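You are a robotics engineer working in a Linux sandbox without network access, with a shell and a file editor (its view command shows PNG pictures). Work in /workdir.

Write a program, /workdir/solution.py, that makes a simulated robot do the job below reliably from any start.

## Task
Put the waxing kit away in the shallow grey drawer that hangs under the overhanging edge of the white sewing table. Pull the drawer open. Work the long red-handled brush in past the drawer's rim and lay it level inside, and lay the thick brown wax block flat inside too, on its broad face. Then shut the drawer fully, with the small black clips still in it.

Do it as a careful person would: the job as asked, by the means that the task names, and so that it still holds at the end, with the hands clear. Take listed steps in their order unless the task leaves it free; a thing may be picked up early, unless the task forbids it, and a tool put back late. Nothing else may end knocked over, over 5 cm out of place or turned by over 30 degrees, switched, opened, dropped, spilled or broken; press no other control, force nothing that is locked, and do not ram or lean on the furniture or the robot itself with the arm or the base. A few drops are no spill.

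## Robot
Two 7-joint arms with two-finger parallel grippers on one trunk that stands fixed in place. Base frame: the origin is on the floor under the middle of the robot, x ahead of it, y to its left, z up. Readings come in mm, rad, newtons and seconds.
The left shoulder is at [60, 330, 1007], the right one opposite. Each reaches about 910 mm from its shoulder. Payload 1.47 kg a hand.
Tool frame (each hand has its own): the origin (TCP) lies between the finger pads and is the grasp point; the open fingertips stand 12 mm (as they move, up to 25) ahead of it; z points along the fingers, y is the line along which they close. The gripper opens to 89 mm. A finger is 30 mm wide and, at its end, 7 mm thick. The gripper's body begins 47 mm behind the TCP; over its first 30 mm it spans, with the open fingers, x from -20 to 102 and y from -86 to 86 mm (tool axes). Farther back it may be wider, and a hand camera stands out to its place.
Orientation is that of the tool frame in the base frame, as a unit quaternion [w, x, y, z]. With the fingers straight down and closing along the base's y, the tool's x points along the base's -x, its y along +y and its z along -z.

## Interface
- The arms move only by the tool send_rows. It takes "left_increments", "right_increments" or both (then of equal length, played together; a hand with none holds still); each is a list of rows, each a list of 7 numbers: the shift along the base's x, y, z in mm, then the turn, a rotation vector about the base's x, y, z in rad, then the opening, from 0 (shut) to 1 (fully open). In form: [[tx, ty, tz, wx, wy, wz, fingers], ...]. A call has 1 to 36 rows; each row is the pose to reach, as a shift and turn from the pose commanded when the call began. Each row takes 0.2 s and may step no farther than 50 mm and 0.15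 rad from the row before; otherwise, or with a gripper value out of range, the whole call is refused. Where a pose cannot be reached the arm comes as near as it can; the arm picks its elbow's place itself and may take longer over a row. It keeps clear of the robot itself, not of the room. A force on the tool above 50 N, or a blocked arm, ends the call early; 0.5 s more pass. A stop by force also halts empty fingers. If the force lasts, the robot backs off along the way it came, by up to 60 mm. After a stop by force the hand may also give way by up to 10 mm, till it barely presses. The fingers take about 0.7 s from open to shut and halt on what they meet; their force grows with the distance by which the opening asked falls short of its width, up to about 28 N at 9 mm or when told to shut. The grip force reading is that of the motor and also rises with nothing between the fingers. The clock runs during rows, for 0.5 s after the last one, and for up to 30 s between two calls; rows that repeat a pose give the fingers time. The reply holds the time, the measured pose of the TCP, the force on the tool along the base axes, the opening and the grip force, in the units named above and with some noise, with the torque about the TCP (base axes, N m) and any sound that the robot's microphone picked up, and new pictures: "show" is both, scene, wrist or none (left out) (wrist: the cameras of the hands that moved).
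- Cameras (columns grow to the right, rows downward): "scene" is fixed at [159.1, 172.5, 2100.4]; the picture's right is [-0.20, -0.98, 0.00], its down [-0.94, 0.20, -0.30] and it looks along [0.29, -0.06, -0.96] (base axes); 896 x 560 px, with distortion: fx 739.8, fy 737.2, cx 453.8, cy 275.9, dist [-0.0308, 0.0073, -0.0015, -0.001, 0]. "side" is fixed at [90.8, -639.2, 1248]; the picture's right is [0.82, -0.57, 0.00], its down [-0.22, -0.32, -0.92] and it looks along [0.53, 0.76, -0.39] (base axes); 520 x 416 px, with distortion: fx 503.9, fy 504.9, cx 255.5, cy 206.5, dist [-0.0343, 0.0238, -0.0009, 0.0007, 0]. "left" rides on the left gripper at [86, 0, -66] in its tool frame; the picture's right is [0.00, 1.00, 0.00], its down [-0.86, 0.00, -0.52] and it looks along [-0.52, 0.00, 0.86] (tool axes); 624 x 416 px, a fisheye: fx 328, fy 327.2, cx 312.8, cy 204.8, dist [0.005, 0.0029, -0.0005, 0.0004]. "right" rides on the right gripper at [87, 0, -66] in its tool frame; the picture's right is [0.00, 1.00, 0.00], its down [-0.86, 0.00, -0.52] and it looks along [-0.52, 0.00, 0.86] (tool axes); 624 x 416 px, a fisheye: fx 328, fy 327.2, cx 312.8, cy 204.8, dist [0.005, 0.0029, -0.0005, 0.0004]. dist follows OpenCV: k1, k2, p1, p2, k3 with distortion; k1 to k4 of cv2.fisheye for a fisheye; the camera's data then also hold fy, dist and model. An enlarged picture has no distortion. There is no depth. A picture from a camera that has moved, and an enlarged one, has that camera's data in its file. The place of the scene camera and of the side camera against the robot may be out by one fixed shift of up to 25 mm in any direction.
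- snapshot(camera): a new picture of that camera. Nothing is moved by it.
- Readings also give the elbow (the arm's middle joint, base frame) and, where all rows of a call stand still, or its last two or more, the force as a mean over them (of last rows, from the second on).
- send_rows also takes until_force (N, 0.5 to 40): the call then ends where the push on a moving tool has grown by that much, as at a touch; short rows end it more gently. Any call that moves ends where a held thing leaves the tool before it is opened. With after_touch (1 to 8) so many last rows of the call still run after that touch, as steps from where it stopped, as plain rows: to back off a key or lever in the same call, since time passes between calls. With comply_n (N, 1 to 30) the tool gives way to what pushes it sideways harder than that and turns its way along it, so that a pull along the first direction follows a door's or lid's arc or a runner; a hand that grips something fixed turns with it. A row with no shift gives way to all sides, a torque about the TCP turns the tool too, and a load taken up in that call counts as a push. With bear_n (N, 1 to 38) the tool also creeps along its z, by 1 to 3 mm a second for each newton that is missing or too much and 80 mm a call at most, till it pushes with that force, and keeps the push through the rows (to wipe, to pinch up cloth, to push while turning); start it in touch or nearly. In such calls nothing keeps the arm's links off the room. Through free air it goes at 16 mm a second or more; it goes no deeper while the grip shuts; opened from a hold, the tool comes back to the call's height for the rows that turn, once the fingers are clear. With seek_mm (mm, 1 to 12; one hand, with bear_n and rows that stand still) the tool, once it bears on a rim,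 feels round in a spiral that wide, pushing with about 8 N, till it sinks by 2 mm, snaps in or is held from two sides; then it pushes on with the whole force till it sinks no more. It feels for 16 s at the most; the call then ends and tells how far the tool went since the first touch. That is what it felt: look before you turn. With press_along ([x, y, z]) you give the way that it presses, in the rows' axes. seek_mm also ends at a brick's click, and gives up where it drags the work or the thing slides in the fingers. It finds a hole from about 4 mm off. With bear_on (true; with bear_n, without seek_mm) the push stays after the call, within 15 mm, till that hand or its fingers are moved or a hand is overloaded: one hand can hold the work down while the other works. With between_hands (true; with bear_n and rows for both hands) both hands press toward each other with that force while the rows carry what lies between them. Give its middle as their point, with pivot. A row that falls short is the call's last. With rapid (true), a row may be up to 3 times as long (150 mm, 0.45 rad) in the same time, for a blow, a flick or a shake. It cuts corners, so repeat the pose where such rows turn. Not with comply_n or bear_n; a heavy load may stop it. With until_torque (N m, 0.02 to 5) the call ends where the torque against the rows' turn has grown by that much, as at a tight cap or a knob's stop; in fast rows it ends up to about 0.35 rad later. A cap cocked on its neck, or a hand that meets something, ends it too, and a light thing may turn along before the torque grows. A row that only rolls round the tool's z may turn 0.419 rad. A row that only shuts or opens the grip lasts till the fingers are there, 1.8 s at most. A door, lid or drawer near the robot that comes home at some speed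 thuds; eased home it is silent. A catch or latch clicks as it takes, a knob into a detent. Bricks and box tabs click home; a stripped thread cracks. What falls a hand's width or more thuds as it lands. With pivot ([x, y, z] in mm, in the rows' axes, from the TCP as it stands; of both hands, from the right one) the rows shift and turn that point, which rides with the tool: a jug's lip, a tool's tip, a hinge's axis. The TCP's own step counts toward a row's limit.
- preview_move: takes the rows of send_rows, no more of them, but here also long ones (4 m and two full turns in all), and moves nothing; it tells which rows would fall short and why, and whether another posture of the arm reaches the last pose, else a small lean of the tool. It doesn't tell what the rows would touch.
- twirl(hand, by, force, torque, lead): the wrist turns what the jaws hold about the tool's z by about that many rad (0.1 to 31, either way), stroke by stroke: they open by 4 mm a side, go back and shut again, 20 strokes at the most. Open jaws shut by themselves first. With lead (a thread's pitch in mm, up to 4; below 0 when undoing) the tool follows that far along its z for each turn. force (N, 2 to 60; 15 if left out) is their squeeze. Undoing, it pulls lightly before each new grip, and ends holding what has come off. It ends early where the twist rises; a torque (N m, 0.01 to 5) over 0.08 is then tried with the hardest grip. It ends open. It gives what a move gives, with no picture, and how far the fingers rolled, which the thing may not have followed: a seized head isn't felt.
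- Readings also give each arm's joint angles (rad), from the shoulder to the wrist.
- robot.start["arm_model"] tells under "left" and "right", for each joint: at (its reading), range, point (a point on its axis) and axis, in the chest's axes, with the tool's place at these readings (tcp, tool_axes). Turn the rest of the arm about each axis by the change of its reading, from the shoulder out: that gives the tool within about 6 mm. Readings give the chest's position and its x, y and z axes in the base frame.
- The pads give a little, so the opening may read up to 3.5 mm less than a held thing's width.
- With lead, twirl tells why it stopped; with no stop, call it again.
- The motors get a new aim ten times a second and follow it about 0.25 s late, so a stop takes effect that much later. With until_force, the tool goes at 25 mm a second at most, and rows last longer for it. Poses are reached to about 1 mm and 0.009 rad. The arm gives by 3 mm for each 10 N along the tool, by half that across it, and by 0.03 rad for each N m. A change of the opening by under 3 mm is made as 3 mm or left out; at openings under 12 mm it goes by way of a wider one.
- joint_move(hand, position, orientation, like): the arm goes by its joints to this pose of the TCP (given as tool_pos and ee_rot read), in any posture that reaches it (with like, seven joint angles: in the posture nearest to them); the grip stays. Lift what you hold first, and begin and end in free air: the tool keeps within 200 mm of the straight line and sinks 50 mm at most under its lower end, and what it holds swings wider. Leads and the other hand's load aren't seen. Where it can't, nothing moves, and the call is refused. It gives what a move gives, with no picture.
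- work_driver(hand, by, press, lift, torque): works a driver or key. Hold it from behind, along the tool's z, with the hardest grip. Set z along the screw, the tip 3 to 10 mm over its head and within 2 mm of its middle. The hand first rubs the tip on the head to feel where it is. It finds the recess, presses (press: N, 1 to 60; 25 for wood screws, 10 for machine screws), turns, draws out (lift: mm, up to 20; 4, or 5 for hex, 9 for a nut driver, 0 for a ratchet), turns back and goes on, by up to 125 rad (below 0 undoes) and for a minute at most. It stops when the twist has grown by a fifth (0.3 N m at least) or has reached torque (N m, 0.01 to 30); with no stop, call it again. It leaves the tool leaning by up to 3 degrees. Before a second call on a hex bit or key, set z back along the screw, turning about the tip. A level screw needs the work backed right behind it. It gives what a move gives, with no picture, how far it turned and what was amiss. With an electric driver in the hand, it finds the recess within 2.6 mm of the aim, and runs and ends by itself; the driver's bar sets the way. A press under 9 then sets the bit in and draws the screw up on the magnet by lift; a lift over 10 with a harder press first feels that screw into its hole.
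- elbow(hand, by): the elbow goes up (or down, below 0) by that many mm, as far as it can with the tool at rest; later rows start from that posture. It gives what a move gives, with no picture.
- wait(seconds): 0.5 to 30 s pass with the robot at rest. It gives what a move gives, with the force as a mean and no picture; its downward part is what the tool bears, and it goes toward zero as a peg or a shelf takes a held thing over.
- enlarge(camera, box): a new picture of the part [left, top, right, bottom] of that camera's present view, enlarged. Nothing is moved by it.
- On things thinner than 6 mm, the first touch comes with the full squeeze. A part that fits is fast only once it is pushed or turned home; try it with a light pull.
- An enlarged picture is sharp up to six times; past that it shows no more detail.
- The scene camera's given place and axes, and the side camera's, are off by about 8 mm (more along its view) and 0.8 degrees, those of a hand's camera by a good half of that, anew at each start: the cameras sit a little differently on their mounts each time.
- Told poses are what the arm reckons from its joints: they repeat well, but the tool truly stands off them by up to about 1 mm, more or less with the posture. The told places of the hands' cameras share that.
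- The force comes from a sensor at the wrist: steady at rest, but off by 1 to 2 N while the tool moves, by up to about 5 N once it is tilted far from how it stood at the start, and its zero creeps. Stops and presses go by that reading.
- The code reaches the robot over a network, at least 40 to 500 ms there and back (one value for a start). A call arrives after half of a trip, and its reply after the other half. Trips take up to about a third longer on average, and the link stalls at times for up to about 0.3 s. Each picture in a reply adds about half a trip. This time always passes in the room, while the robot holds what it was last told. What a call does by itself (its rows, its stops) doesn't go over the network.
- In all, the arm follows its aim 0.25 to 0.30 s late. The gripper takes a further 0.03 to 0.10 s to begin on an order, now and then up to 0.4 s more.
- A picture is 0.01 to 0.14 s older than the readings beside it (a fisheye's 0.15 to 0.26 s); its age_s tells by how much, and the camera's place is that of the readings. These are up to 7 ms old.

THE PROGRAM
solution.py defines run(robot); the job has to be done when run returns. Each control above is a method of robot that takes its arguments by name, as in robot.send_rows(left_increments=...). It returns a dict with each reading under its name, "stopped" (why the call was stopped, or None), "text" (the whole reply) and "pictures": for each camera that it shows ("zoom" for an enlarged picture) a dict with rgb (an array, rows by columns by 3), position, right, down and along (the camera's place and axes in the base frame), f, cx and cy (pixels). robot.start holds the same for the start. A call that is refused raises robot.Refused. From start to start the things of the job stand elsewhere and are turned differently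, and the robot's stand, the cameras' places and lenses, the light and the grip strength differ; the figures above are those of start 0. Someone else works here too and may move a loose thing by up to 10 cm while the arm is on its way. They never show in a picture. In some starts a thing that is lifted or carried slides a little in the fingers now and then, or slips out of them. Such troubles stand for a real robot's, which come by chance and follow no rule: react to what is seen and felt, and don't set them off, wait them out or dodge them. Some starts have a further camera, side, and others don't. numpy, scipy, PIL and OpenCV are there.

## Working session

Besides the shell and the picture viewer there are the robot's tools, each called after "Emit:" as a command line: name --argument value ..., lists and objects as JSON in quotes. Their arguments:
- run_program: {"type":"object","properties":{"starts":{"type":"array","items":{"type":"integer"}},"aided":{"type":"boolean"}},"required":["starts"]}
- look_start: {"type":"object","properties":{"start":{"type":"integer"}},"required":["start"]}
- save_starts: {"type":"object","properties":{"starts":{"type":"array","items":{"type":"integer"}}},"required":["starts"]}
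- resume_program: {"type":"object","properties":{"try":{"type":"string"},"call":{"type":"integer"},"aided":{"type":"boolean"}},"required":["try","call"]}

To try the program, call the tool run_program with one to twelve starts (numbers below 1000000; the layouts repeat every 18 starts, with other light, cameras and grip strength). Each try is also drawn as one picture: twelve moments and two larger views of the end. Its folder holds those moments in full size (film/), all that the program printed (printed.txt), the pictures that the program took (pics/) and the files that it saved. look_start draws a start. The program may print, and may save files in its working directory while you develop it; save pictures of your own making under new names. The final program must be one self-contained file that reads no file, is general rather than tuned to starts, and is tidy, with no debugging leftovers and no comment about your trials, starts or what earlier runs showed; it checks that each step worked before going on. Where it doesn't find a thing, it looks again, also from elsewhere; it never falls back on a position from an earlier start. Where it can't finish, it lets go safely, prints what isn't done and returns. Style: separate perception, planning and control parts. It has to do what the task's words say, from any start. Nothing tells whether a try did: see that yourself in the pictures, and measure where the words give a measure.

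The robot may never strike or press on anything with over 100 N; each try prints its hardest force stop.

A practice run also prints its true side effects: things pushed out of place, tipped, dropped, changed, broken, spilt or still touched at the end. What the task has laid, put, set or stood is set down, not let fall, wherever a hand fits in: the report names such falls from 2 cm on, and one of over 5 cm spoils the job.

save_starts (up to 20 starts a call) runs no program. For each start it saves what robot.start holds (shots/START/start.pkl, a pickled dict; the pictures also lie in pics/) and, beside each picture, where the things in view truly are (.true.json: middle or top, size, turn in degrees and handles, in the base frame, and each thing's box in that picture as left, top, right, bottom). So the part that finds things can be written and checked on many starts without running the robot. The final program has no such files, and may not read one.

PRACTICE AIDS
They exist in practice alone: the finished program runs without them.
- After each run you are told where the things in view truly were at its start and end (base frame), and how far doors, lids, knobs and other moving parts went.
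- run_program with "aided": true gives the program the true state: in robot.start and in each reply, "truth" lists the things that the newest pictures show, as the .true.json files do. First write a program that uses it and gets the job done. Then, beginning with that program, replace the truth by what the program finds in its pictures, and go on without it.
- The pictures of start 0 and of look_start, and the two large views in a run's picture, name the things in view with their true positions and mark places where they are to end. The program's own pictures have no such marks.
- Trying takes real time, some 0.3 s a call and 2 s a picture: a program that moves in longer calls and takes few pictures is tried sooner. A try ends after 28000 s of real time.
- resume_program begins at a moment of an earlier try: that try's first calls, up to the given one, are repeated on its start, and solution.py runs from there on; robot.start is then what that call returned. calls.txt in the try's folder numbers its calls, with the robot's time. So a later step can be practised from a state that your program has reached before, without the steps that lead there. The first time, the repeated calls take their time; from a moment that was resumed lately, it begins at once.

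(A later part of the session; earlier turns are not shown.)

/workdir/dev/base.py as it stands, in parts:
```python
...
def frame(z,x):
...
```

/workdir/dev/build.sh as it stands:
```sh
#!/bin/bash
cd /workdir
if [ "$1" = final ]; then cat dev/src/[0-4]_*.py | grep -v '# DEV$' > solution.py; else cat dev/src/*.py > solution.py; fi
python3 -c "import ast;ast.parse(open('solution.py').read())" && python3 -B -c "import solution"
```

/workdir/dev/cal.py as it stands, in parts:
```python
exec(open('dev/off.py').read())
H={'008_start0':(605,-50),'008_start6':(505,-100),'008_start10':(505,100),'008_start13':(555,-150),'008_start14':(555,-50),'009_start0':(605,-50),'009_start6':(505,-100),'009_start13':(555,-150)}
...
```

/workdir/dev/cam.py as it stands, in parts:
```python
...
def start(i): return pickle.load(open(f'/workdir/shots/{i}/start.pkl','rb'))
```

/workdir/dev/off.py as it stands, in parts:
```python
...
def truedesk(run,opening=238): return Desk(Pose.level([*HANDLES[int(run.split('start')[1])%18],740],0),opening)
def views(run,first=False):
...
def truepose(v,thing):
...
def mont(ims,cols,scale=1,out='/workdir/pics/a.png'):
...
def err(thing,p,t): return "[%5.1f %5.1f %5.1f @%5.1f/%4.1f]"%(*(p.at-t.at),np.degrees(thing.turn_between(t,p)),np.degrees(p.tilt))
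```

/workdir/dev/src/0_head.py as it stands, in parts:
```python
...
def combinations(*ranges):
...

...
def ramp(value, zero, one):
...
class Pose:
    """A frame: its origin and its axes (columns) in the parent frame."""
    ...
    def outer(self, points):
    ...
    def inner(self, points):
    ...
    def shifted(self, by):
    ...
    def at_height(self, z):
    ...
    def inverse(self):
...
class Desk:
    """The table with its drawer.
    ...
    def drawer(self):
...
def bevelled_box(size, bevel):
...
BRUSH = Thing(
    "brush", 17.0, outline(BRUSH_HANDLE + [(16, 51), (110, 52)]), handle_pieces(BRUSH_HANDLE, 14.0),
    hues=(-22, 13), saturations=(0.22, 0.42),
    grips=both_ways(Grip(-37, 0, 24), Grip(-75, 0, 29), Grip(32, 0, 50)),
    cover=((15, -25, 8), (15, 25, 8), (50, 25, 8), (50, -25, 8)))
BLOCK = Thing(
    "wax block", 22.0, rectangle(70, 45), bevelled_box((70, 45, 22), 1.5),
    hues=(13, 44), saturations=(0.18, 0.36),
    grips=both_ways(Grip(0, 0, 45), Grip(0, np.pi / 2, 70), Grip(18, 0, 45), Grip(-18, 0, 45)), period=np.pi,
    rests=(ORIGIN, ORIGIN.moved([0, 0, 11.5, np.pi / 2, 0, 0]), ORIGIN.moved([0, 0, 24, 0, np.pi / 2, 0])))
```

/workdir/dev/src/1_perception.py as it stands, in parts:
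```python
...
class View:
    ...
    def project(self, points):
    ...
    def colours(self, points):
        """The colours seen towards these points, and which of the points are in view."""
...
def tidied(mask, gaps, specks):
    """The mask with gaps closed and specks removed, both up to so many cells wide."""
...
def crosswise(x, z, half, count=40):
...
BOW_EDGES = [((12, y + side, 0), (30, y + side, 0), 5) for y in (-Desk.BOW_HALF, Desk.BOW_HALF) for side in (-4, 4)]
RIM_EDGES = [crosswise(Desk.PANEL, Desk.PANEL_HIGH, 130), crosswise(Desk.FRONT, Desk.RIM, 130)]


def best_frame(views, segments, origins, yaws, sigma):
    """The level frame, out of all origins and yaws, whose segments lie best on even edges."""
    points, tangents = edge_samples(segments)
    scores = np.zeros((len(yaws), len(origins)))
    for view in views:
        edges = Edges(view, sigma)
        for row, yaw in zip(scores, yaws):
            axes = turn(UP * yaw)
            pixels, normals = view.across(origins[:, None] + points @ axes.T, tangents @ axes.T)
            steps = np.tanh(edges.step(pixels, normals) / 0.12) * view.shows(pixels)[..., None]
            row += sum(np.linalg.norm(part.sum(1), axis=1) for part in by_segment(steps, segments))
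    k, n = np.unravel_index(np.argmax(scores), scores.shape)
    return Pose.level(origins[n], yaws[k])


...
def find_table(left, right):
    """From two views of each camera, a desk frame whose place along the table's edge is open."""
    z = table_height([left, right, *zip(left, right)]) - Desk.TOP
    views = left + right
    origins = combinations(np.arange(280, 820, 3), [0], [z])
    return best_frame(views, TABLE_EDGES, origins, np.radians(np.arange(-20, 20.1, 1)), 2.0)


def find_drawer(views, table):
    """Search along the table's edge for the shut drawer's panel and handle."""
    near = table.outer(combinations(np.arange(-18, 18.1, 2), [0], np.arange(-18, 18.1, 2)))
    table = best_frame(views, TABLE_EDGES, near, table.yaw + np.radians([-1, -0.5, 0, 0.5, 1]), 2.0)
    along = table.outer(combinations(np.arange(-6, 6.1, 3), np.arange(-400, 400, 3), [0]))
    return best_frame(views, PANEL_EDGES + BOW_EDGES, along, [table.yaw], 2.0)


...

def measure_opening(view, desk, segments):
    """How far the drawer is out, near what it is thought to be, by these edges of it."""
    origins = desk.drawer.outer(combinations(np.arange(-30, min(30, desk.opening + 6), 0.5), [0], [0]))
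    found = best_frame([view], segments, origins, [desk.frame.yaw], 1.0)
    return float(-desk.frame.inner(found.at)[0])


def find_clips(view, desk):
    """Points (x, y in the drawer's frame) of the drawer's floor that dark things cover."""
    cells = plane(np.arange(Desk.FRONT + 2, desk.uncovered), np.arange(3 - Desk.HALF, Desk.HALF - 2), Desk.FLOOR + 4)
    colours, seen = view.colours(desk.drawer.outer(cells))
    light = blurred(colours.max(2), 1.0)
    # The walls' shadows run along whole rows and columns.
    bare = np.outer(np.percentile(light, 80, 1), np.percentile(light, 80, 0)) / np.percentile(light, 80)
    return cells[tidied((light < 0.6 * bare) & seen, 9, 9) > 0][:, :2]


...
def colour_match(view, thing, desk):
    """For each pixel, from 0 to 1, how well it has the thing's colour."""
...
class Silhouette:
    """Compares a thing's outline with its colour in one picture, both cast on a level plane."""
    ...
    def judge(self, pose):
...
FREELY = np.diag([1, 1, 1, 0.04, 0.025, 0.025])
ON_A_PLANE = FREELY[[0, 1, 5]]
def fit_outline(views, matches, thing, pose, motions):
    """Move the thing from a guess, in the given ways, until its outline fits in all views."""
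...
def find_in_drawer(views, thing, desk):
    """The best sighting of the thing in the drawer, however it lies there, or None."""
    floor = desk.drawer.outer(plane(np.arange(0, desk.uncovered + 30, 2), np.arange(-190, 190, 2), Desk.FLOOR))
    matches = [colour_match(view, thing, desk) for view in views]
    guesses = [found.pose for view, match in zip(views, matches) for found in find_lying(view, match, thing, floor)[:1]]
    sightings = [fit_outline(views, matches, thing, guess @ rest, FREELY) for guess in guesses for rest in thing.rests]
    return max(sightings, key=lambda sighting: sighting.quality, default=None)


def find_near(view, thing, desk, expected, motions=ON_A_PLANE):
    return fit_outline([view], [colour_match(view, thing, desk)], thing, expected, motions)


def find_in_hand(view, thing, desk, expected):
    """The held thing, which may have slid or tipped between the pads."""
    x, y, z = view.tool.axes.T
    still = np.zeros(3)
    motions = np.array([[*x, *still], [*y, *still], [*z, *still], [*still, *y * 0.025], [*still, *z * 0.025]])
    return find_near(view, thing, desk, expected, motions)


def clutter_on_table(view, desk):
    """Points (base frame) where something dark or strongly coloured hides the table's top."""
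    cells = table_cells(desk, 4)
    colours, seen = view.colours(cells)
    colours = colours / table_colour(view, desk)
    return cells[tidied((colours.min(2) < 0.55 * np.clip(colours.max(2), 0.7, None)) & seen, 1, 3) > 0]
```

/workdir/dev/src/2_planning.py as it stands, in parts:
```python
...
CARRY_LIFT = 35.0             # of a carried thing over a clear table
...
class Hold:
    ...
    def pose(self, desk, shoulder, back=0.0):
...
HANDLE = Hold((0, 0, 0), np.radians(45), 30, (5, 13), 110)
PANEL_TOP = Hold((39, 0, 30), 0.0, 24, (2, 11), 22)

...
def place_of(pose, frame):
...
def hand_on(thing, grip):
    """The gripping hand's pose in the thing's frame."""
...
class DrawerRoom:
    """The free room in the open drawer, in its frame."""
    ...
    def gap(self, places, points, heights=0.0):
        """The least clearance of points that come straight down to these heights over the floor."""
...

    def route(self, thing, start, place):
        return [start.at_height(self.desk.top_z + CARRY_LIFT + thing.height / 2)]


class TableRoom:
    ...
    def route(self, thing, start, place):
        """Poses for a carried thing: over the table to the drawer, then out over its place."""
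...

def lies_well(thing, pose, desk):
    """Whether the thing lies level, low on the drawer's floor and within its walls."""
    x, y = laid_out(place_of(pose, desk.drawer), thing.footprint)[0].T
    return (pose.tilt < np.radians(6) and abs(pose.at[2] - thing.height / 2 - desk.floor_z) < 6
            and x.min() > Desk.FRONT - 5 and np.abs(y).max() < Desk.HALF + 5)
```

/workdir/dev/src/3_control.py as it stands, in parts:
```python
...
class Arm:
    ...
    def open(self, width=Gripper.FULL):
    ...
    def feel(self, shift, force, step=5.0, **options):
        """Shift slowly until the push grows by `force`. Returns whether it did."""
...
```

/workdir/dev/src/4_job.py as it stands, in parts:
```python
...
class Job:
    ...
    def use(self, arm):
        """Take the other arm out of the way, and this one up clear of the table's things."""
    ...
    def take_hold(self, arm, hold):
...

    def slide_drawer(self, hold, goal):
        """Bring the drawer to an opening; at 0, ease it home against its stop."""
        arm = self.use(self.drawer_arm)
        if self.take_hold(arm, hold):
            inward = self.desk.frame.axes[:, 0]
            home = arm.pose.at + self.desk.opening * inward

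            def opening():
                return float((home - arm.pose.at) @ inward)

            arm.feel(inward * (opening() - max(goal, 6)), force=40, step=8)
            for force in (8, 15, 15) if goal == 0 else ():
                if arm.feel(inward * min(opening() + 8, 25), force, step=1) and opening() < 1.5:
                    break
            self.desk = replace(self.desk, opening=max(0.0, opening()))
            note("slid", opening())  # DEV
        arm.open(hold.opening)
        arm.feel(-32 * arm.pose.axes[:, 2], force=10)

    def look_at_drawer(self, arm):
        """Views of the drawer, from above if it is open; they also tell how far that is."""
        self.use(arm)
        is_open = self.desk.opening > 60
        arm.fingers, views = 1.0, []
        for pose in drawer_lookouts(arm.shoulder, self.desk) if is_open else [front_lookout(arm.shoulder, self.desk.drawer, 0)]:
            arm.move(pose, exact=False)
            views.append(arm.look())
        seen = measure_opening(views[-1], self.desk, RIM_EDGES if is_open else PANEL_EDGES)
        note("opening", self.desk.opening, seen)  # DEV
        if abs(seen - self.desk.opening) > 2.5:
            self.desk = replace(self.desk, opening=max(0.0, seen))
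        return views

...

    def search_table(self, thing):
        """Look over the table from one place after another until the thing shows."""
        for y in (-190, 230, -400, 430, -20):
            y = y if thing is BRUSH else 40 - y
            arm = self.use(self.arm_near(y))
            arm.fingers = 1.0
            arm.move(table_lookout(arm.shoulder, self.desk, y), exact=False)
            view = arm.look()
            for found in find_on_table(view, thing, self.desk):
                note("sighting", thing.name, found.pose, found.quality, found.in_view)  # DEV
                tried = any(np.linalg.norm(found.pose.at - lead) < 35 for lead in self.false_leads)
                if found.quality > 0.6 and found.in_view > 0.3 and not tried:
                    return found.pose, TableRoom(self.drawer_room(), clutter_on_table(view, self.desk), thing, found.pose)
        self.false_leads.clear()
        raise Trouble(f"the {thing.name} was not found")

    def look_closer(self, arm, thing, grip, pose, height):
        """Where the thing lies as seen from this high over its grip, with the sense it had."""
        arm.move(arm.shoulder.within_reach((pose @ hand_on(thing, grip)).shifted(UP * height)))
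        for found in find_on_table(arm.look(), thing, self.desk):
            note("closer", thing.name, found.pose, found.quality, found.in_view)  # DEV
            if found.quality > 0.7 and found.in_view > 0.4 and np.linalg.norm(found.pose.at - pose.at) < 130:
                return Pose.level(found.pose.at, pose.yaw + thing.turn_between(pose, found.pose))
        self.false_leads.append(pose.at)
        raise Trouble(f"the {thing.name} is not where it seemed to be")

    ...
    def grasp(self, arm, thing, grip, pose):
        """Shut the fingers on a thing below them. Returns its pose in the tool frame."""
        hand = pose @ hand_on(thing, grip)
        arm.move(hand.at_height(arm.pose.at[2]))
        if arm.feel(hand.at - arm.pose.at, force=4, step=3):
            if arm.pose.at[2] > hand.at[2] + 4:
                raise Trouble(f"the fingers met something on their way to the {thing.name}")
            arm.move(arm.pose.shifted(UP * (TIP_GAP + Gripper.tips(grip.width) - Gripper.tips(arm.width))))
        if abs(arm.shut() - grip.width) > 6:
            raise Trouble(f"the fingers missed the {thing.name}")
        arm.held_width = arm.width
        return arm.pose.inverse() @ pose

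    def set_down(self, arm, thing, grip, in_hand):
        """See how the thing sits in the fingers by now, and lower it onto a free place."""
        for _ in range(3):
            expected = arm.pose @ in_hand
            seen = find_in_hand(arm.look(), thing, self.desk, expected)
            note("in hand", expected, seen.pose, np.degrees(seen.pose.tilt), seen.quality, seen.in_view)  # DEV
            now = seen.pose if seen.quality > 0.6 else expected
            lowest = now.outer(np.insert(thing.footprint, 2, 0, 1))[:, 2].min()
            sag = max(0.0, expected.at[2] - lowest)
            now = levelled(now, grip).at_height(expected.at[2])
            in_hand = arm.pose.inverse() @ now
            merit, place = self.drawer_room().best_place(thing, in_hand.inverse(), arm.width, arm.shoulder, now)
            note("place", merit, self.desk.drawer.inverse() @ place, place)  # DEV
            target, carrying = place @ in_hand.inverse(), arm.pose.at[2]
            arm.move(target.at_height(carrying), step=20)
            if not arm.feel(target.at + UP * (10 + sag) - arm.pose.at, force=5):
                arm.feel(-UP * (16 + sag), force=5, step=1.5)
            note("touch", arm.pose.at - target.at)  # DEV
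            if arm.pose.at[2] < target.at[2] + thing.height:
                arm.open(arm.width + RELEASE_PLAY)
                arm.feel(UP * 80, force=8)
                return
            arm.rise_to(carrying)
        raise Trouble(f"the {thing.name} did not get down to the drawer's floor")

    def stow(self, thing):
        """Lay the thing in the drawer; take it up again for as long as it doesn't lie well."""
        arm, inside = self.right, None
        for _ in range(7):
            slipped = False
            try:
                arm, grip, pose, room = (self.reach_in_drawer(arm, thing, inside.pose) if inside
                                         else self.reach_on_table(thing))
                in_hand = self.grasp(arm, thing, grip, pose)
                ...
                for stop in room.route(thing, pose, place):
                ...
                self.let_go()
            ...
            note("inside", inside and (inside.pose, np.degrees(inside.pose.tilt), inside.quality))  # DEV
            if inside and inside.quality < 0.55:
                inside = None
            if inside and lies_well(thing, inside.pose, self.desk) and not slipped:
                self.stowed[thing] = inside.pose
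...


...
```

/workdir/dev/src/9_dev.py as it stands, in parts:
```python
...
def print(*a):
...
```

View /workdir/pics/a.png

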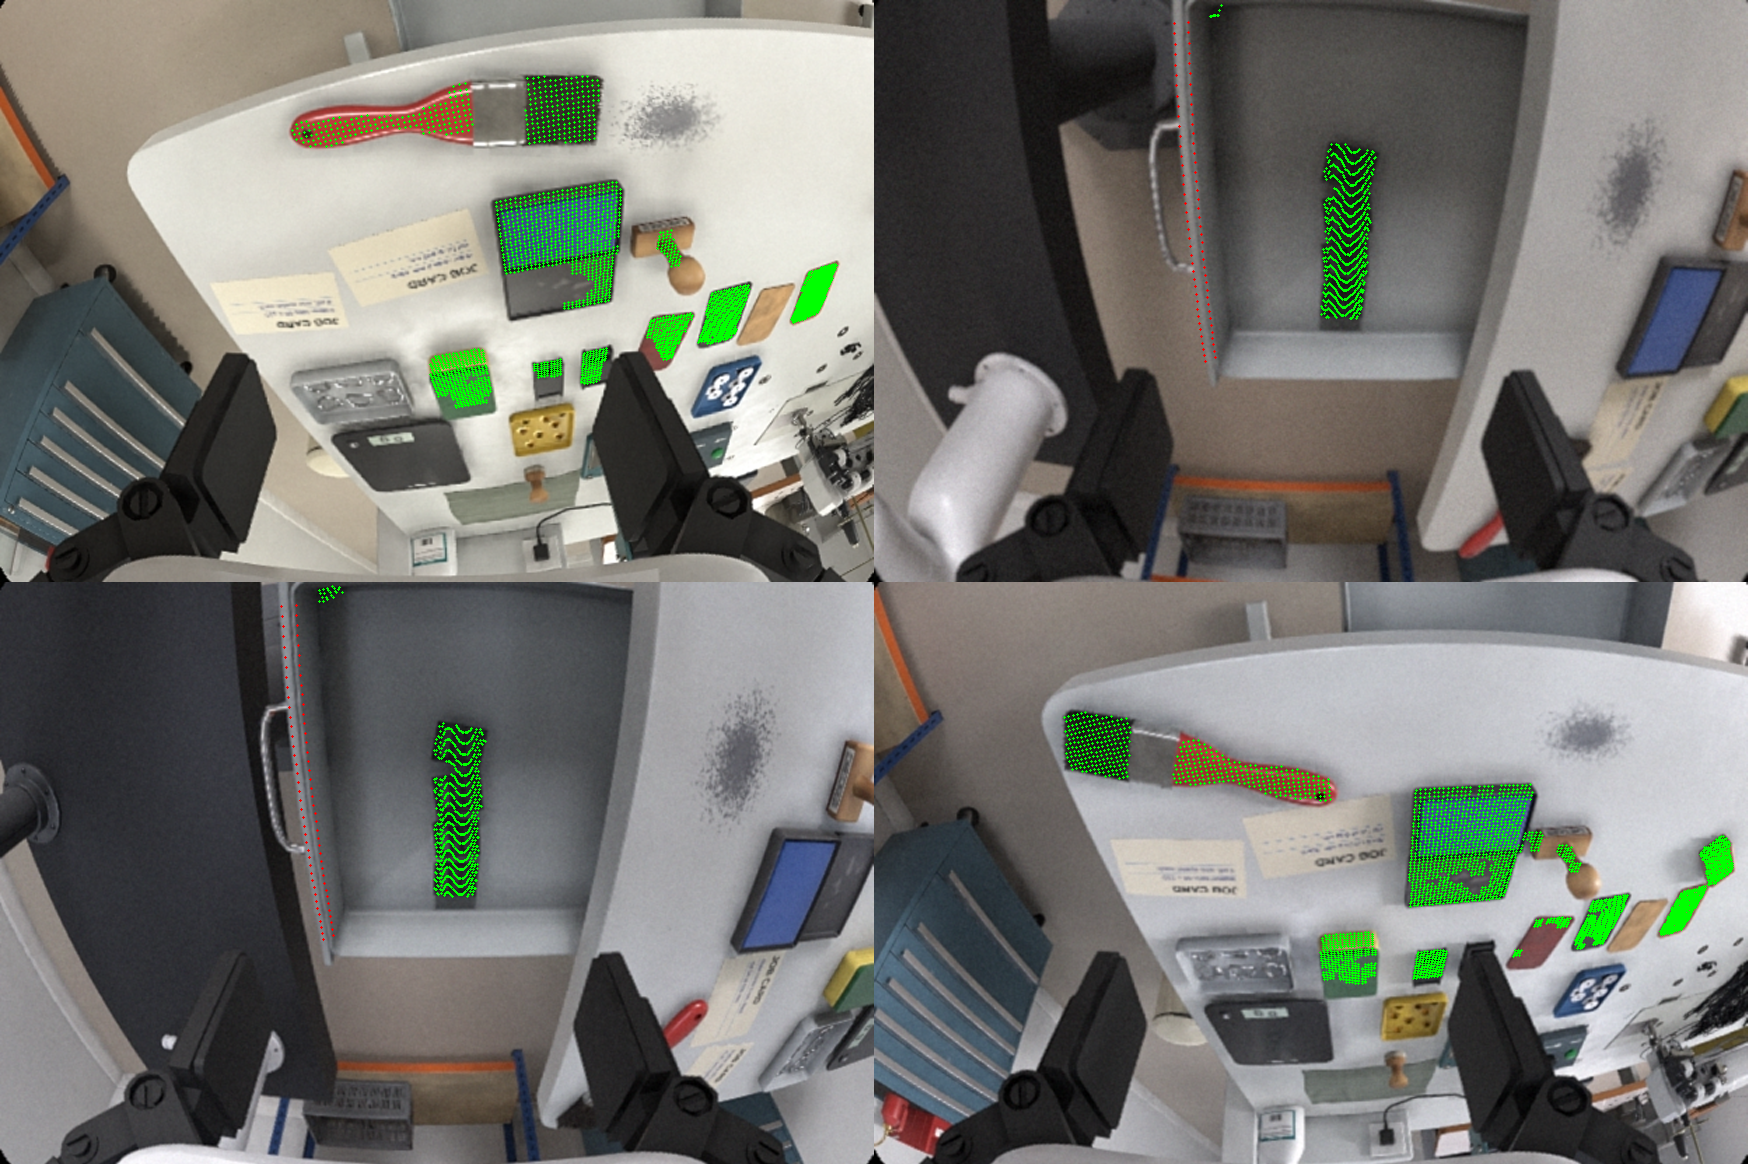

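```bash
cd /workdir && python3 - <<'EOF'
p='dev/src/0_head.py'; s=open(p).read()
s=s.replace("bevelled_box((70, 45, 22), 1.5)","bevelled_box((69.5, 43.5, 21.5), 3.5)")
open(p,'w').write(s)
p='dev/src/1_perception.py'; s=open(p).read()
s=s.replace('''RIM_EDGES = [crosswise(Desk.PANEL, Desk.PANEL_HIGH, 130), crosswise(Desk.FRONT, Desk.RIM, 130)]
''','''RIM_EDGES = [crosswise(Desk.PANEL, Desk.PANEL_HIGH, 130, 25), crosswise(Desk.FRONT, Desk.RIM, 130, 25),
             crosswise(-3.5, 0, 30, 12), crosswise(4.5, 0, 30, 12)] + BOW_EDGES
''')
s=s.replace('''def best_frame(views, segments, origins, yaws, sigma):
    """The level frame, out of all origins and yaws, whose segments lie best on even edges."""
''','''def edge_scores(views, segments, origins, yaws, sigma):
    """For level frames at all yaws and origins, how well their segments lie on even edges."""
''')
s=s.replace('''    k, n = np.unravel_index(np.argmax(scores), scores.shape)
    return Pose.level''','''    return scores


def best_frame(views, segments, origins, yaws):
    scores = edge_scores(views, segments, origins, yaws, 2.0)
    k, n = np.unravel_index(np.argmax(scores), scores.shape)
    return Pose.level''')
s=s.replace("20.1, 1)), 2.0)","20.1, 1)))").replace("0.5, 1]), 2.0)","0.5, 1]))").replace("[table.yaw], 2.0)","[table.yaw])")
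a=s.index('def measure_opening'); b=s.index('def find_clips')
s=s[:a]+'''def measure_opening(views, desk, segments):
    """How far the drawer is out, by these edges of it; in doubt, nearest to what was thought."""
    shifts = np.arange(-30, min(60, desk.opening + 6), 0.5)
    origins = desk.drawer.outer(combinations(shifts, [0], [0]))
    scores = edge_scores(views, segments, origins, [desk.frame.yaw], 1.0)[0]
    return float(desk.opening - shifts[np.argmax(scores * (1 + 0.35 * ramp(np.abs(shifts), 7, 3)))])


'''+s[b:]
s=s.replace('''    return cells[tidied((light < 0.6 * bare) & seen, 9, 9) > 0][:, :2]''','''    _, labels = cv2.connectedComponents(tidied((light < 0.6 * bare) & seen, 9, 7))
    return cells[(labels > 0) & (np.bincount(labels.ravel())[labels] > 450)][:, :2]''')
s=s.replace('''    sightings = [fit_outline(views, matches, thing, guess @ rest, FREELY) for guess in guesses for rest in thing.rests]
    return max(sightings, key=lambda sighting: sighting.quality, default=None)
''','''    if not guesses:
        return None
    resting = max((fit_outline(views, matches, thing, guess @ rest, ON_A_PLANE)
                   for guess in guesses for rest in thing.rests), key=lambda sighting: sighting.quality)
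    askew = fit_outline(views, matches, thing, resting.pose, FREELY)
    note("resting/askew", resting.quality, askew.quality)  # DEV
    best = askew if askew.quality > resting.quality + 0.07 else resting
    return best if best.quality > 0.55 else None
''')
a=s.index('def find_near'); b=s.index('def clutter_on_table')
s=s[:a]+'''def find_in_hand(view, thing, desk, expected):
    """The held thing, which may have slid or tipped between the pads."""
    x, y, z = view.tool.axes.T
    motions = np.array([[*x, 0, 0, 0], [*z, 0, 0, 0], [0, 0, 0, *(0.025 * y)]])
    return fit_outline([view], [colour_match(view, thing, desk)], thing, expected, motions)


'''+s[b:]
s=s.replace("(colours.min(2) < 0.55 * np.clip(colours.max(2), 0.7, None))","(colours.min(2) < 0.66 * np.clip(colours.max(2), 0.6, None))")
open(p,'w').write(s)

p='dev/src/2_planning.py'; s=open(p).read()
a=s.index('def lies_well')
s=s[:a]
s=s.replace('''    def route(self, thing, start, place):
        return [start.at_height(self.desk.top_z + CARRY_LIFT + thing.height / 2)]
''','''    def route(self, thing, start, _place):
        return [start.at_height(self.desk.top_z + CARRY_LIFT + thing.height / 2)]

    def lies_well(self, thing, pose):
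        """Whether the thing lies level on the bare floor, within the walls."""
        core = thing.footprint - 5 * np.sign(thing.footprint)
        return (pose.tilt < np.radians(6) and abs(pose.at[2] - thing.height / 2 - self.desk.floor_z) < 5
                and self.gap(place_of(pose, self.desk.drawer), core)[0] > 0)
''')
open(p,'w').write(s)

p='dev/src/4_job.py'; s=open(p).read()
a=s.index('    def slide_drawer'); b=s.index('    def look_at_drawer')
s=s[:a]+'''    def slide_drawer(self, hold, goal):
        """Bring the drawer to an opening; at 0, ease it home against its stop."""
        arm = self.use(self.drawer_arm)
        inward, lag = self.desk.frame.axes[:, 0], 0.0
        if self.take_hold(arm, hold):
            home = arm.pose.at + self.desk.opening * inward

            def opening():
                return float((home - arm.pose.at) @ inward)

            blocked = arm.feel(inward * (opening() - max(goal, 6)), force=40, step=8)
            if goal == 0:
                for force in (8, 15, 15):
                    if arm.feel(inward * min(opening() + 12, 30), force, step=1) and opening() < 1.5:
                        break
            elif not blocked:
                # Under load the hand trails its aim, and it catches up once it has let go.
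                lag = float(np.clip(opening() - goal, -20, 20))
                arm.feel(inward * lag, force=10, step=2)
            self.desk = replace(self.desk, opening=max(0.0, opening()))
            note("slid", opening())  # DEV
        arm.open(hold.opening)
        arm.feel(-32 * arm.pose.axes[:, 2] - lag * inward, force=10)

'''+s[b:]
s=s.replace("measure_opening(views[-1], self.desk","measure_opening(views, self.desk")
s=s.replace('''            if inside and inside.quality < 0.55:
                inside = None
''','')
s=s.replace('''        return arm.pose.inverse() @ pose

    def set_down''','''        # The pads centre and square the thing; only what the hand missed along them remains.
        return hand_on(thing, grip).inverse().shifted(arm.pose.inner(hand.at) * [1, 0, 1])

    def set_down''')
open(p,'w').write(s)
EOF
sed -i 's/PANEL_TOP = Hold((39, 0, 30), 0.0, 24/PANEL_TOP = Hold((39, 0, 30), 0.0, 30/' dev/src/2_planning.py
echo 'def note(*a): pass' >> dev/off.py
dev/build.sh; cat > dev/t.py <<'EOF'
exec(open('dev/off.py').read())
def note(*a): print(np.array(a[1:]),end=' ')
for s in (0,6,13,16):
    run=f'010_start{s}'; V=views(run); D=truedesk(run,{0:234,6:228,13:235.6,16:228.2}[s])
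    L=[v for v in V if v.tag=='look_at_drawer']; c=find_clips(L[1],D); print(s,len(c),c.min(0),c.max(0))
    for k in (0,2,len(L)-2):
        print('  ',L[k].side,[measure_opening(L[k:k+2],replace(D,opening=D.opening+d),RIM_EDGES)-D.opening for d in (0,-13,-10,8,14,25)],end=' ')
        if k:
            th=BRUSH if k==2 else BLOCK; f=find_in_drawer(L[k:k+2],th,D); print(err(th,f.pose,truepose(L[k],th)),DrawerRoom(D,c,{}).lies_well(th,f.pose),end='')
        print()
    for v in [v for v in V if v.tag=='set_down'][:4]:
        th=BRUSH if v.side=='right' else BLOCK; t=truepose(v,th); f=find_in_hand(v,th,D,t); print('   hand',th.name,err(th,f.pose,t),round(f.quality,2))
EOF
python3 dev/t.py
```

```text
0 6389 [ 129. -127.] [171.  38.]
   right [0.5, 0.5, 0.5, 0.5, 0.5, 0.5] 
   right [0.0, 0.0, 0.0, 0.0, 0.0, 0.0] [0.78 0.78] [  0.3   0.4  -0.5 @ -0.1/ 0.0] True
   left [-1.0, -1.0, -1.0, -1.0, -1.0, -1.0] [0.94 0.93] [  1.1   0.3  -1.0 @  0.5/ 0.0] True
   hand brush [  0.3   1.4   0.9 @ -0.0/ 0.3] 0.94
   hand wax block [  2.1   3.6   3.0 @  0.0/ 3.4] 0.92
   hand wax block [  0.2   0.4  -2.9 @ -0.0/ 0.9] 0.89
   hand wax block [  0.9   0.8  -3.1 @ -0.0/ 2.7] 0.95
6 5966 [ 130. -127.] [171.  36.]
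   right [-0.5, -0.5, -6.0, -0.5, -0.5, -0.5] 
   right [-0.5, -11.5, -6.0, -0.5, -0.5, -0.5] [0.88 0.9 ] [  1.3  -3.4  -0.5 @  0.0/ 0.0] True
   left [-1.5, -1.5, -7.0, -1.5, -1.5, -1.5] [0.93 0.93] [  0.7   2.4  -1.0 @  0.6/ 0.0] True
   hand brush [  0.4  -2.8   0.1 @ -0.0/ 0.1] 0.84
   hand brush [  0.2  -3.4  -0.9 @  0.0/ 2.8] 0.75
   hand wax block [  4.2   9.1 -11.3 @ -0.0/11.8] 0.65
   hand wax block [  0.3   0.5  -0.7 @ -0.0/ 0.4] 0.92
13 6131 [ 130. -126.] [171.  37.]
   right [-1.0, -1.0, -1.0, 5.5, -1.0, -0.9999999999999716] 
   right [-1.0, -1.0, -1.0, -1.0, -1.0, -0.9999999999999716] [0.77 0.78] [  1.5   0.9  -0.5 @ -0.2/ 0.0] True
   left [1.0, 1.0, 1.0, 1.5, 1.0, 1.0000000000000284] [0.94 0.94] [ -0.2   2.4  -1.0 @ -0.4/ 0.0] True
   hand brush [  0.6   2.7   1.0 @ -0.0/ 0.0] 0.92
   hand wax block [ -0.3   0.6   0.4 @ -0.0/ 0.2] 0.92
   hand wax block [ -0.6   1.4  -1.5 @ -0.0/ 0.6] 0.73
   hand wax block [  0.2   0.2   0.0 @ -0.0/ 0.3] 0.94
16 5959 [ 128. -129.] [169.  34.]
   right [1.5, 1.5, 1.5, 11.5, 12.0, 1.5] 
   right [1.5, 1.5, 1.5, 2.0, 11.5, 1.5] [0.82 0.84] [ -1.5  -2.3  -0.5 @  0.1/ 0.0] True
   left [-2.0, -12.0, -12.0, 8.5, 9.5, -2.0] [0.93 0.93] [  1.9   4.0  -1.0 @ -0.4/ 0.0] True
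   hand brush [  0.4   1.6   2.1 @  0.0/ 0.3] 0.94
   hand wax block [  0.4   0.5  -1.3 @  0.0/ 0.9] 0.94
   hand wax block [  0.3   0.5  -0.6 @  0.0/ 0.1] 0.92
   hand wax block [  0.4   0.7  -1.3 @ -0.0/ 0.0] 0.9
```

```bash
cd /workdir && sed -i 's/1 + 0.35 \* ramp(np.abs(shifts)/1 + 0.15 * ramp(np.abs(shifts)/' dev/src/1_perception.py && sed -i 's/if inside and lies_well(thing, inside.pose, self.desk) and not slipped/if inside and not slipped and self.drawer_room().lies_well(thing, inside.pose)/' dev/src/4_job.py && dev/build.sh
```

```text
(no output)
```

Emit:
run_program --starts '[1,2,8,10,16]' --aided true

```text
start 1: the program ran to its end; ended at 254 s after 94 calls; force stops 0; side effects: none; picture: runs/011_start1/film.png
truly, at the start (base frame, mm): sewing table drawer middle [760.0, -100.0, 727.0], slid to 0.0 (shut 0.0, open 240.0); paint brush middle [664.0, -222.0, 828.0], turned -86.0 degrees; leather wax block middle [683.0, 51.0, 831.0], turned -29.0 degrees
truly, at the end (base frame, mm): sewing table drawer middle [760.0, -100.0, 727.0], slid to 0.0 (shut 0.0, open 240.0); paint brush middle [802.0, -75.0, 720.0], turned -80.0 degrees; leather wax block middle [696.0, -39.0, 723.0], turned 15.0 degrees; ink pad middle [825.0, -150.0, 828.0], turned -90.0 degrees; rubber stamp middle [820.0, -50.0, 859.0], turned -90.0 degrees; draw cord job card middle [802.0, -283.0, 820.0], turned -84.0 degrees; leather tab job card middle [825.0, -422.0, 820.0], turned -98.0 degrees
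truly, parts that move: sewing table drawer slides from 0 (shut) to 240 (open) mm: 0 at the start, 0 to 237.8 on the way, 0 at the end; right buckle barb slides from 0 (shut) to 4 (open) mm: -0 at the start, -0 to -0 on the way, -0 at the end
Done

start 2: the program ran to its end; ended at 352 s after 127 calls; force stops 0; side effects: none; picture: runs/011_start2/film.png
truly, at the start (base frame, mm): sewing table drawer middle [710.0, -50.0, 727.0], slid to 0.0 (shut 0.0, open 240.0); paint brush middle [709.0, -300.0, 829.0], turned 4.0 degrees; leather wax block middle [705.0, 260.0, 831.0], turned -8.0 degrees; rubber stamp middle [770.0, 0.0, 859.0], turned -90.0 degrees; draw cord job card middle [752.0, -233.0, 820.0], turned -84.0 degrees; ink pad middle [775.0, -100.0, 828.0], turned -90.0 degrees
truly, at the end (base frame, mm): sewing table drawer middle [710.0, -50.0, 727.0], slid to 0.0 (shut 0.0, open 240.0); paint brush middle [755.0, -21.0, 720.0], turned -75.0 degrees; leather wax block middle [650.0, 14.0, 723.0], turned 13.0 degrees; ink pad middle [775.0, -100.0, 828.0], turned -90.0 degrees; rubber stamp middle [770.0, 0.0, 859.0], turned -90.0 degrees; draw cord job card middle [752.0, -233.0, 820.0], turned -84.0 degrees; leather tab job card middle [775.0, -372.0, 820.0], turned -98.0 degrees
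truly, parts that move: sewing table drawer slides from 0 (shut) to 240 (open) mm: 0 at the start, 0 to 238.9 on the way, 0 at the end
Stopped, as the drawer did not go fully shut. Not done: shut the drawer

start 8: the program ran to its end; ended at 333 s after 120 calls; force stops 0; side effects: none; picture: runs/011_start8/film.png
truly, at the start (base frame, mm): sewing table drawer middle [760.0, 0.0, 727.0], slid to 0.0 (shut 0.0, open 240.0); paint brush middle [679.0, -170.0, 828.0], turned 76.0 degrees; leather wax block middle [832.0, 232.0, 831.0], turned -161.0 degrees
truly, at the end (base frame, mm): sewing table drawer middle [760.0, 0.0, 727.0], slid to 0.0 (shut 0.0, open 240.0); paint brush middle [700.0, -4.0, 720.0], turned 95.0 degrees; leather wax block middle [775.0, 85.0, 723.0], turned -143.0 degrees; ink pad middle [825.0, -50.0, 828.0], turned -90.0 degrees; rubber stamp middle [820.0, 50.0, 859.0], turned -90.0 degrees; draw cord job card middle [802.0, -183.0, 820.0], turned -84.0 degrees; leather tab job card middle [825.0, -322.0, 820.0], turned -98.0 degrees
truly, parts that move: sewing table drawer slides from 0 (shut) to 240 (open) mm: 0 at the start, 0 to 238.4 on the way, 0 at the end; left buckle barb slides from 0 (shut) to 4 (open) mm: -0 at the start, -0 to -0 on the way, -0 at the end
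Stopped, as the drawer did not go fully shut. Not done: shut the drawer

start 10: the program ran to its end; ended at 298 s after 105 calls; force stops 0; side effects: none; picture: runs/011_start10/film.png
truly, at the start (base frame, mm): sewing table drawer middle [660.0, 100.0, 727.0], slid to 0.0 (shut 0.0, open 240.0); paint brush middle [594.0, -212.0, 828.0], turned 89.0 degrees; leather wax block middle [766.0, 399.0, 831.0], turned -91.0 degrees; draw cord job card middle [702.0, -83.0, 820.0], turned -84.0 degrees; ink pad middle [725.0, 50.0, 828.0], turned -90.0 degrees; leather tab job card middle [725.0, -222.0, 820.0], turned -98.0 degrees; rubber stamp middle [720.0, 150.0, 859.0], turned -90.0 degrees
truly, at the end (base frame, mm): sewing table drawer middle [660.0, 100.0, 727.0], slid to -0.0 (shut 0.0, open 240.0); paint brush middle [605.0, 127.0, 720.0], turned -102.0 degrees; leather wax block middle [686.0, 180.0, 723.0], turned -152.0 degrees; ink pad middle [725.0, 50.0, 828.0], turned -90.0 degrees; rubber stamp middle [720.0, 150.0, 859.0], turned -90.0 degrees; ladder lock middle [655.0, 78.0, 715.0], turned -83.0 degrees; ladder lock middle [655.0, 120.0, 715.0], turned -100.0 degrees; ladder lock middle [655.0, 36.0, 715.0], turned -85.0 degrees; ladder lock middle [655.0, -6.0, 715.0], turned -91.0 degrees; draw cord job card middle [702.0, -83.0, 820.0], turned -84.0 degrees; leather tab job card middle [725.0, -222.0, 820.0], turned -98.0 degrees
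truly, parts that move: sewing table drawer slides from 0 (shut) to 240 (open) mm: 0 at the start, 0 to 238.2 on the way, -0 at the end; left buckle barb slides from 0 (shut) to 4 (open) mm: -0 at the start, -0 to -0 on the way, -0 at the end; digital scale tare button slides from 0 (shut) to 2 (open) mm: -0 at the start, -0 to -0 on the way, -0 at the end; right buckle barb slides from 0 (shut) to 4 (open) mm: -0 at the start, -0 to -0 on the way, -0 at the end; air valve ball slides from 0 (shut) to 2 (open) mm: -0 at the start, -0 to -0 on the way, -0 at the end
Setback: the brush is not where it seemed to be
Done

start 16: the program ran to its end; ended at 297 s after 122 calls; force stops 0; side effects: none; picture: runs/011_start16/film.png
truly, at the start (base frame, mm): sewing table drawer middle [560.0, 0.0, 727.0], slid to 0.0 (shut 0.0, open 240.0); paint brush middle [508.0, -275.0, 828.0], turned -112.0 degrees; leather wax block middle [669.0, 315.0, 831.0], turned -138.0 degrees; rubber stamp middle [620.0, 50.0, 859.0], turned -90.0 degrees; draw cord job card middle [602.0, -183.0, 820.0], turned -84.0 degrees; ink pad middle [625.0, -50.0, 828.0], turned -90.0 degrees; leather tab middle [776.0, 165.0, 821.0], turned -87.0 degrees; leather tab job card middle [625.0, -322.0, 820.0], turned -98.0 degrees; leather tab middle [778.0, 322.0, 821.0], turned -83.0 degrees; leather tab middle [796.0, 239.0, 821.0], turned -94.0 degrees
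truly, at the end (base frame, mm): sewing table drawer middle [560.0, 0.0, 727.0], slid to 0.0 (shut 0.0, open 240.0); paint brush middle [506.0, 26.0, 720.0], turned -102.0 degrees; leather wax block middle [589.0, 77.0, 723.0], turned -130.0 degrees; ink pad middle [625.0, -50.0, 828.0], turned -90.0 degrees; rubber stamp middle [620.0, 50.0, 859.0], turned -90.0 degrees; draw cord job card middle [602.0, -183.0, 820.0], turned -84.0 degrees; leather tab job card middle [625.0, -322.0, 820.0], turned -98.0 degrees
truly, parts that move: sewing table drawer slides from 0 (shut) to 240 (open) mm: 0 at the start, 0 to 233.5 on the way, 0 at the end; left buckle barb slides from 0 (shut) to 4 (open) mm: -0 at the start, -0 to -0 on the way, -0 at the end
Setback: the wax block is not where it seemed to be
Done
```

```bash
cd /workdir && for s in 1 2 8; do echo; grep -E '^# (table|slid|opening|place|touch|grip)' runs/011_start$s/log.txt | cut -c3-70 | tr '\n' ';'; done; echo;  for s in 10 16; do echo; grep -E '^# (table|slid|closer|sighting|PRINT)|VIEW' runs/011_start$s/log.txt | grep -B7 Setback | cut -c1-100; done; tail -16 runs/011_start1/log.txt | cut -c1-170
```

```text
table <598.0 0.0 744.0 @0.0> <607.3 -104.0 737.9 @0.0>;slid 237.90;opening 237.90 243.40;grip Grip(along=-37,yaw=3.141592653589793,width=24,pitch=np.float64(;place 6.45 <200.0 27.0 -20.5 @-80.0> <563.8 -77.0 717.4 @-80.0>;touch (0.51 0.22 1.51);opening 243.40 243.90;grip Grip(along=0,yaw=3.141592653589793,width=45,pitch=np.float64(0.;place 10.31 <99.0 67.0 -18.0 @15.0> <462.8 -37.1 719.9 @15.0>;touch (0.34 -0.45 1.20);opening 243.40 239.90;slid 2.10;opening 2.10 3.10;
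table <550.0 0.0 748.0 @0.0> <557.4 -52.1 738.6 @-0.0>;slid 238.80;opening 238.80 242.80;grip Grip(along=-37,yaw=3.141592653589793,width=24,pitch=np.float64(;place 8.57 <201.5 26.0 -20.5 @-75.0> <516.2 -26.1 718.1 @-75.0>;touch (0.82 0.78 1.08);opening 242.80 243.30;grip Grip(along=0,yaw=0,width=45,pitch=np.float64(0.0));grip Grip(along=0,yaw=0,width=45,pitch=np.float64(0.0));place 12.29 <97.0 67.0 -18.0 @-167.5> <411.7 15.0 720.6 @-167.5>;touch (0.28 -0.63 1.10);opening 242.80 241.30;slid 3.70;opening 3.70 1.70;slid 3.60;opening 3.60 1.60;slid 3.50;opening 3.50 1.50;
table <604.0 0.0 740.0 @0.0> <607.2 -1.6 738.4 @-0.2>;slid 238.40;opening 238.40 241.90;grip Grip(along=-37,yaw=3.141592653589793,width=24,pitch=np.float64(;place 2.24 <95.5 -3.0 -20.5 @95.0> <460.8 -4.1 717.9 @94.8>;touch (0.41 0.40 1.30);opening 241.90 242.40;grip Grip(along=0,yaw=3.141592653589793,width=45,pitch=np.float64(0.;place 11.85 <171.0 87.0 -18.0 @37.5> <536.6 85.6 720.4 @37.3>;touch (-0.28 -0.59 0.90);opening 241.90 242.90;slid 3.20;opening 3.20 0.70;slid 3.10;opening 3.10 0.60;slid 2.90;opening 2.90 0.40;

30 VIEW 8 brush[594,-212,828]@89/0 block[766,399,831]@-91/0
# sighting brush <594.9 -212.9 828.2 @89.0> 0.89 1.00
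33 VIEW 9 brush[594,-212,828]@89/0 block[766,399,831]@-91/0
# closer brush <593.5 -211.2 828.2 @89.4> 0.91 1.00
35 VIEW 10 brush[592,-148,828]@91/0 block[766,399,831]@-91/0
# closer brush <592.2 -150.9 828.2 @90.9> 0.65 1.00
# closer brush <593.2 -250.1 828.2 @-90.1> 0.40 1.00
# PRINT Setback: the brush is not where it seemed to be

69 VIEW 16 brush[272,26,720]@-102/0 block[673,388,831]@-139/0
# closer wax block <673.9 388.6 831.0 @42.2> 0.90 0.38
# closer wax block <755.8 318.0 831.0 @5.5> 0.88 0.33
# closer wax block <778.0 241.0 831.0 @175.4> 0.37 1.00
# closer wax block <777.9 241.1 831.0 @175.9> 0.37 1.00
# closer wax block <778.0 241.1 831.0 @175.6> 0.36 1.00
# closer wax block <777.9 241.1 831.0 @-4.1> 0.36 1.00
# PRINT Setback: the wax block is not where it seemed to be
82 t216 cpu1.0 l n12 d[-155,30,-84]  -> [333.9,-104.1,908.4] F[-0.4,-0.2,-0.6] w30.0 q[1.1,0.1,0.1,2.2,-1.1,0.9,0.5]   
83 t219  l n11 d[0,0,-137]  -> [334.6,-103.6,770.6] F[-0.6,-0.4,-0.4] w30.0 q[1.2,0.5,0.0,2.2,-1.4,0.8,0.8]   
84 t221  l n7 d[24,-1,-24] {'until_force': 6} -> [359.0,-103.8,746.2] F[-0.6,-0.4,-0.7] w30.0 q[1.1,0.5,0.0,2.1,-1.5,0.7,0.9]   
85 t222  l n3 d[0,0,0]  -> [360.2,-104.0,747.5] F[1.3,-0.5,2.2] w8.4 q[1.1,0.5,0.0,2.1,-1.5,0.7,0.9]   
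86 t232  l n30 d[234,0,0] {'until_force': 40} -> [585.9,-103.9,747.5] F[-13.0,6.9,6.4] w7.9 q[0.8,0.8,-0.1,1.6,-1.4,0.5,0.5]   
87 t236  l n27 d[26,0,0] {'until_force': 8} -> [598.0,-104.0,747.3] F[-1.2,0.6,2.1] w7.9 q[0.8,0.9,-0.1,1.6,-1.4,0.5,0.4] STOP stopped in row 18 (left hand): touch; the c
88 t239  l n15 d[14,0,0] {'until_force': 15} -> [598.0,-104.0,747.3] F[-0.3,-0.2,0.3] w7.9 q[0.8,0.9,-0.1,1.6,-1.4,0.5,0.4] STOP stopped in row 9 (left hand): touch; the 
89 t241  l n15 d[14,0,0] {'until_force': 15} -> [598.0,-104.0,747.3] F[-0.7,-0.4,0.0] w7.9 q[0.8,0.9,-0.1,1.6,-1.4,0.5,0.4] STOP stopped in row 8 (left hand): touch; the 
# slid 2.10
90 t242  l n2 d[0,0,0]  -> [597.8,-104.0,746.3] F[-0.8,-0.5,-0.3] w30.0 q[0.8,0.9,-0.1,1.6,-1.4,0.5,0.5]   
91 t244  l n7 d[-23,0,23] {'until_force': 10} -> [575.1,-104.3,769.2] F[-0.6,-0.4,-0.6] w30.0 q[0.8,0.8,-0.1,1.7,-1.4,0.5,0.5]   
92 t247  l n11 d[0,0,174]  -> [575.7,-103.7,943.2] F[-0.4,-0.4,-0.4] w30.0 q[0.7,0.4,0.1,1.8,-1.1,0.7,0.0]   
93 t253  l n27 d[-46,0,-20]  -> [530.6,-104.4,922.8] F[-0.1,-0.1,-0.4] w88.8 q[0.4,0.6,0.5,1.5,-0.5,1.0,-2.1]   
94 VIEW 20 brush[802,-75,720]@-80/0 block[696,-39,723]@15/0
# opening 2.10 3.10
# PRINT Done
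```

View /workdir/runs/011_start1/film.png

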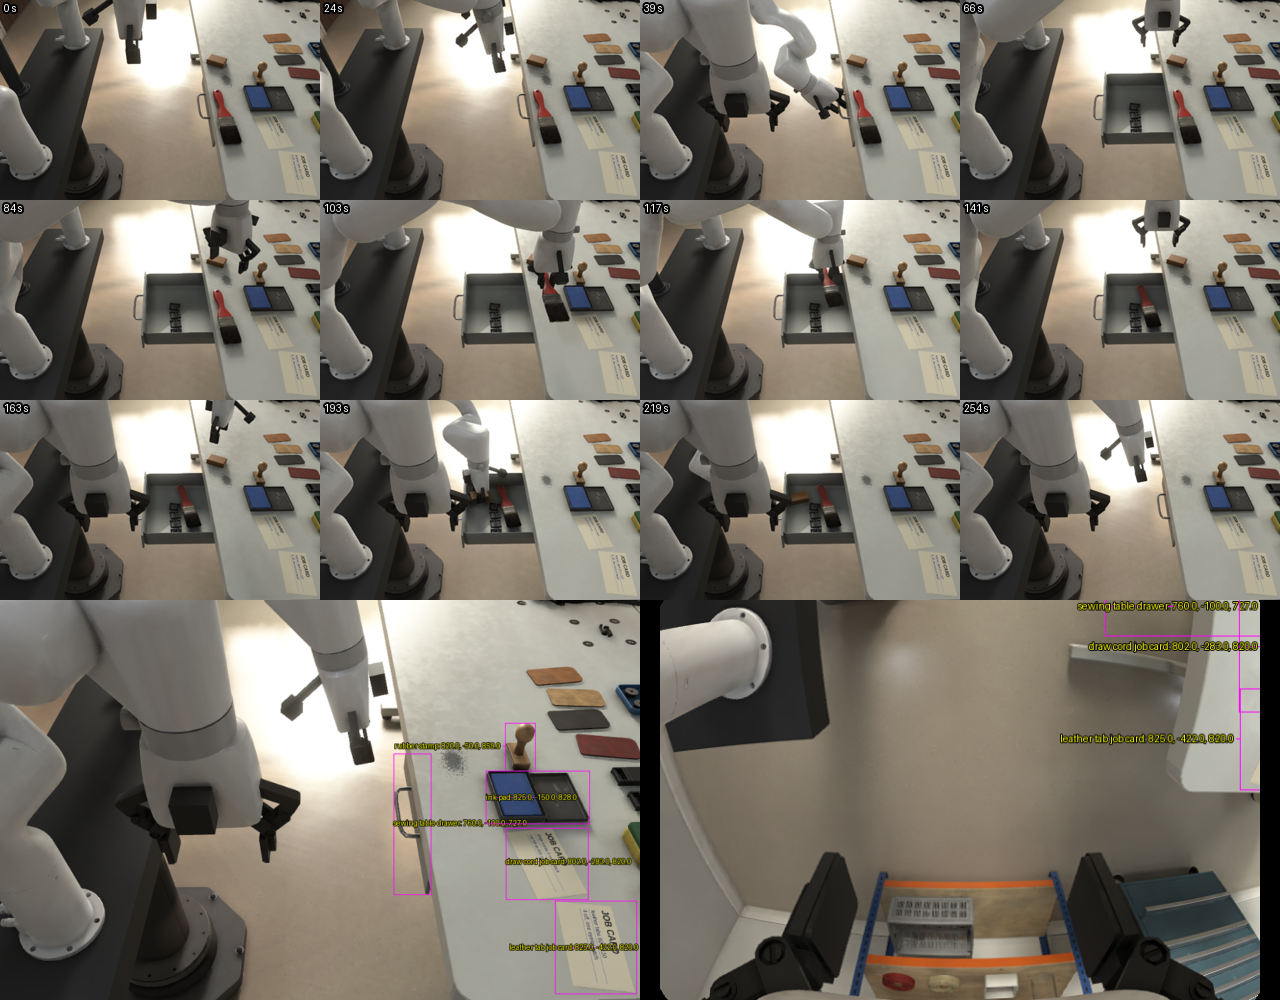

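```bash
cd /workdir && cat > dev/t.py <<'EOF'
exec(open('dev/off.py').read())
R=[]
for run in sorted(os.listdir('runs')):
    if run<'010': continue
    V=views(run); D=truedesk(run)
    for k,v in enumerate(V):
        if v.tag in ('look_closer','set_down','look_at_drawer','search_table'):
            for th in (BRUSH,BLOCK):
                t=truepose(v,th)
                if t and (th is BRUSH)==(v.side=='right') and (v.tag!='look_at_drawer' or (t.at[2]<730 and t.at[0]<D.frame.at[0])):
                    m=colour_match(v,th,D); q,iv=Silhouette(v,th,m,t.outer(th.coloured.mean((0,1)))).judge(t)
                    if iv>.6: R.append((q,run,k,v,th,t,m))
R.sort(key=lambda r:r[0]); ims=[]; seen=set()
for q,run,k,v,th,t,m in R:
    if (run,v.tag,th) in seen: continue
    seen.add((run,v.tag,th))
    px=v.project(t.outer(th.coloured)).reshape(-1,2); c=(px.min(0)+px.max(0))/2; r=np.ptp(px,axis=0).max()*1.3
    for im in (np.ascontiguousarray(v.rgb[...,::-1]),cv2.cvtColor(((m*v.clear+.4*(1-v.clear))*255).astype(np.uint8),cv2.COLOR_GRAY2BGR)):
        a=cv2.resize(cv2.getRectSubPix(im,(int(r),int(r)),tuple(c)),(220,220)); cv2.putText(a,'%s %d %.2f'%(run,k,q),(0,10),0,.4,(0,255,255)); ims.append(a)
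    if len(ims)==32: break
mont(ims,8)
EOF
python3 dev/t.py
```

```text
(no output)
```

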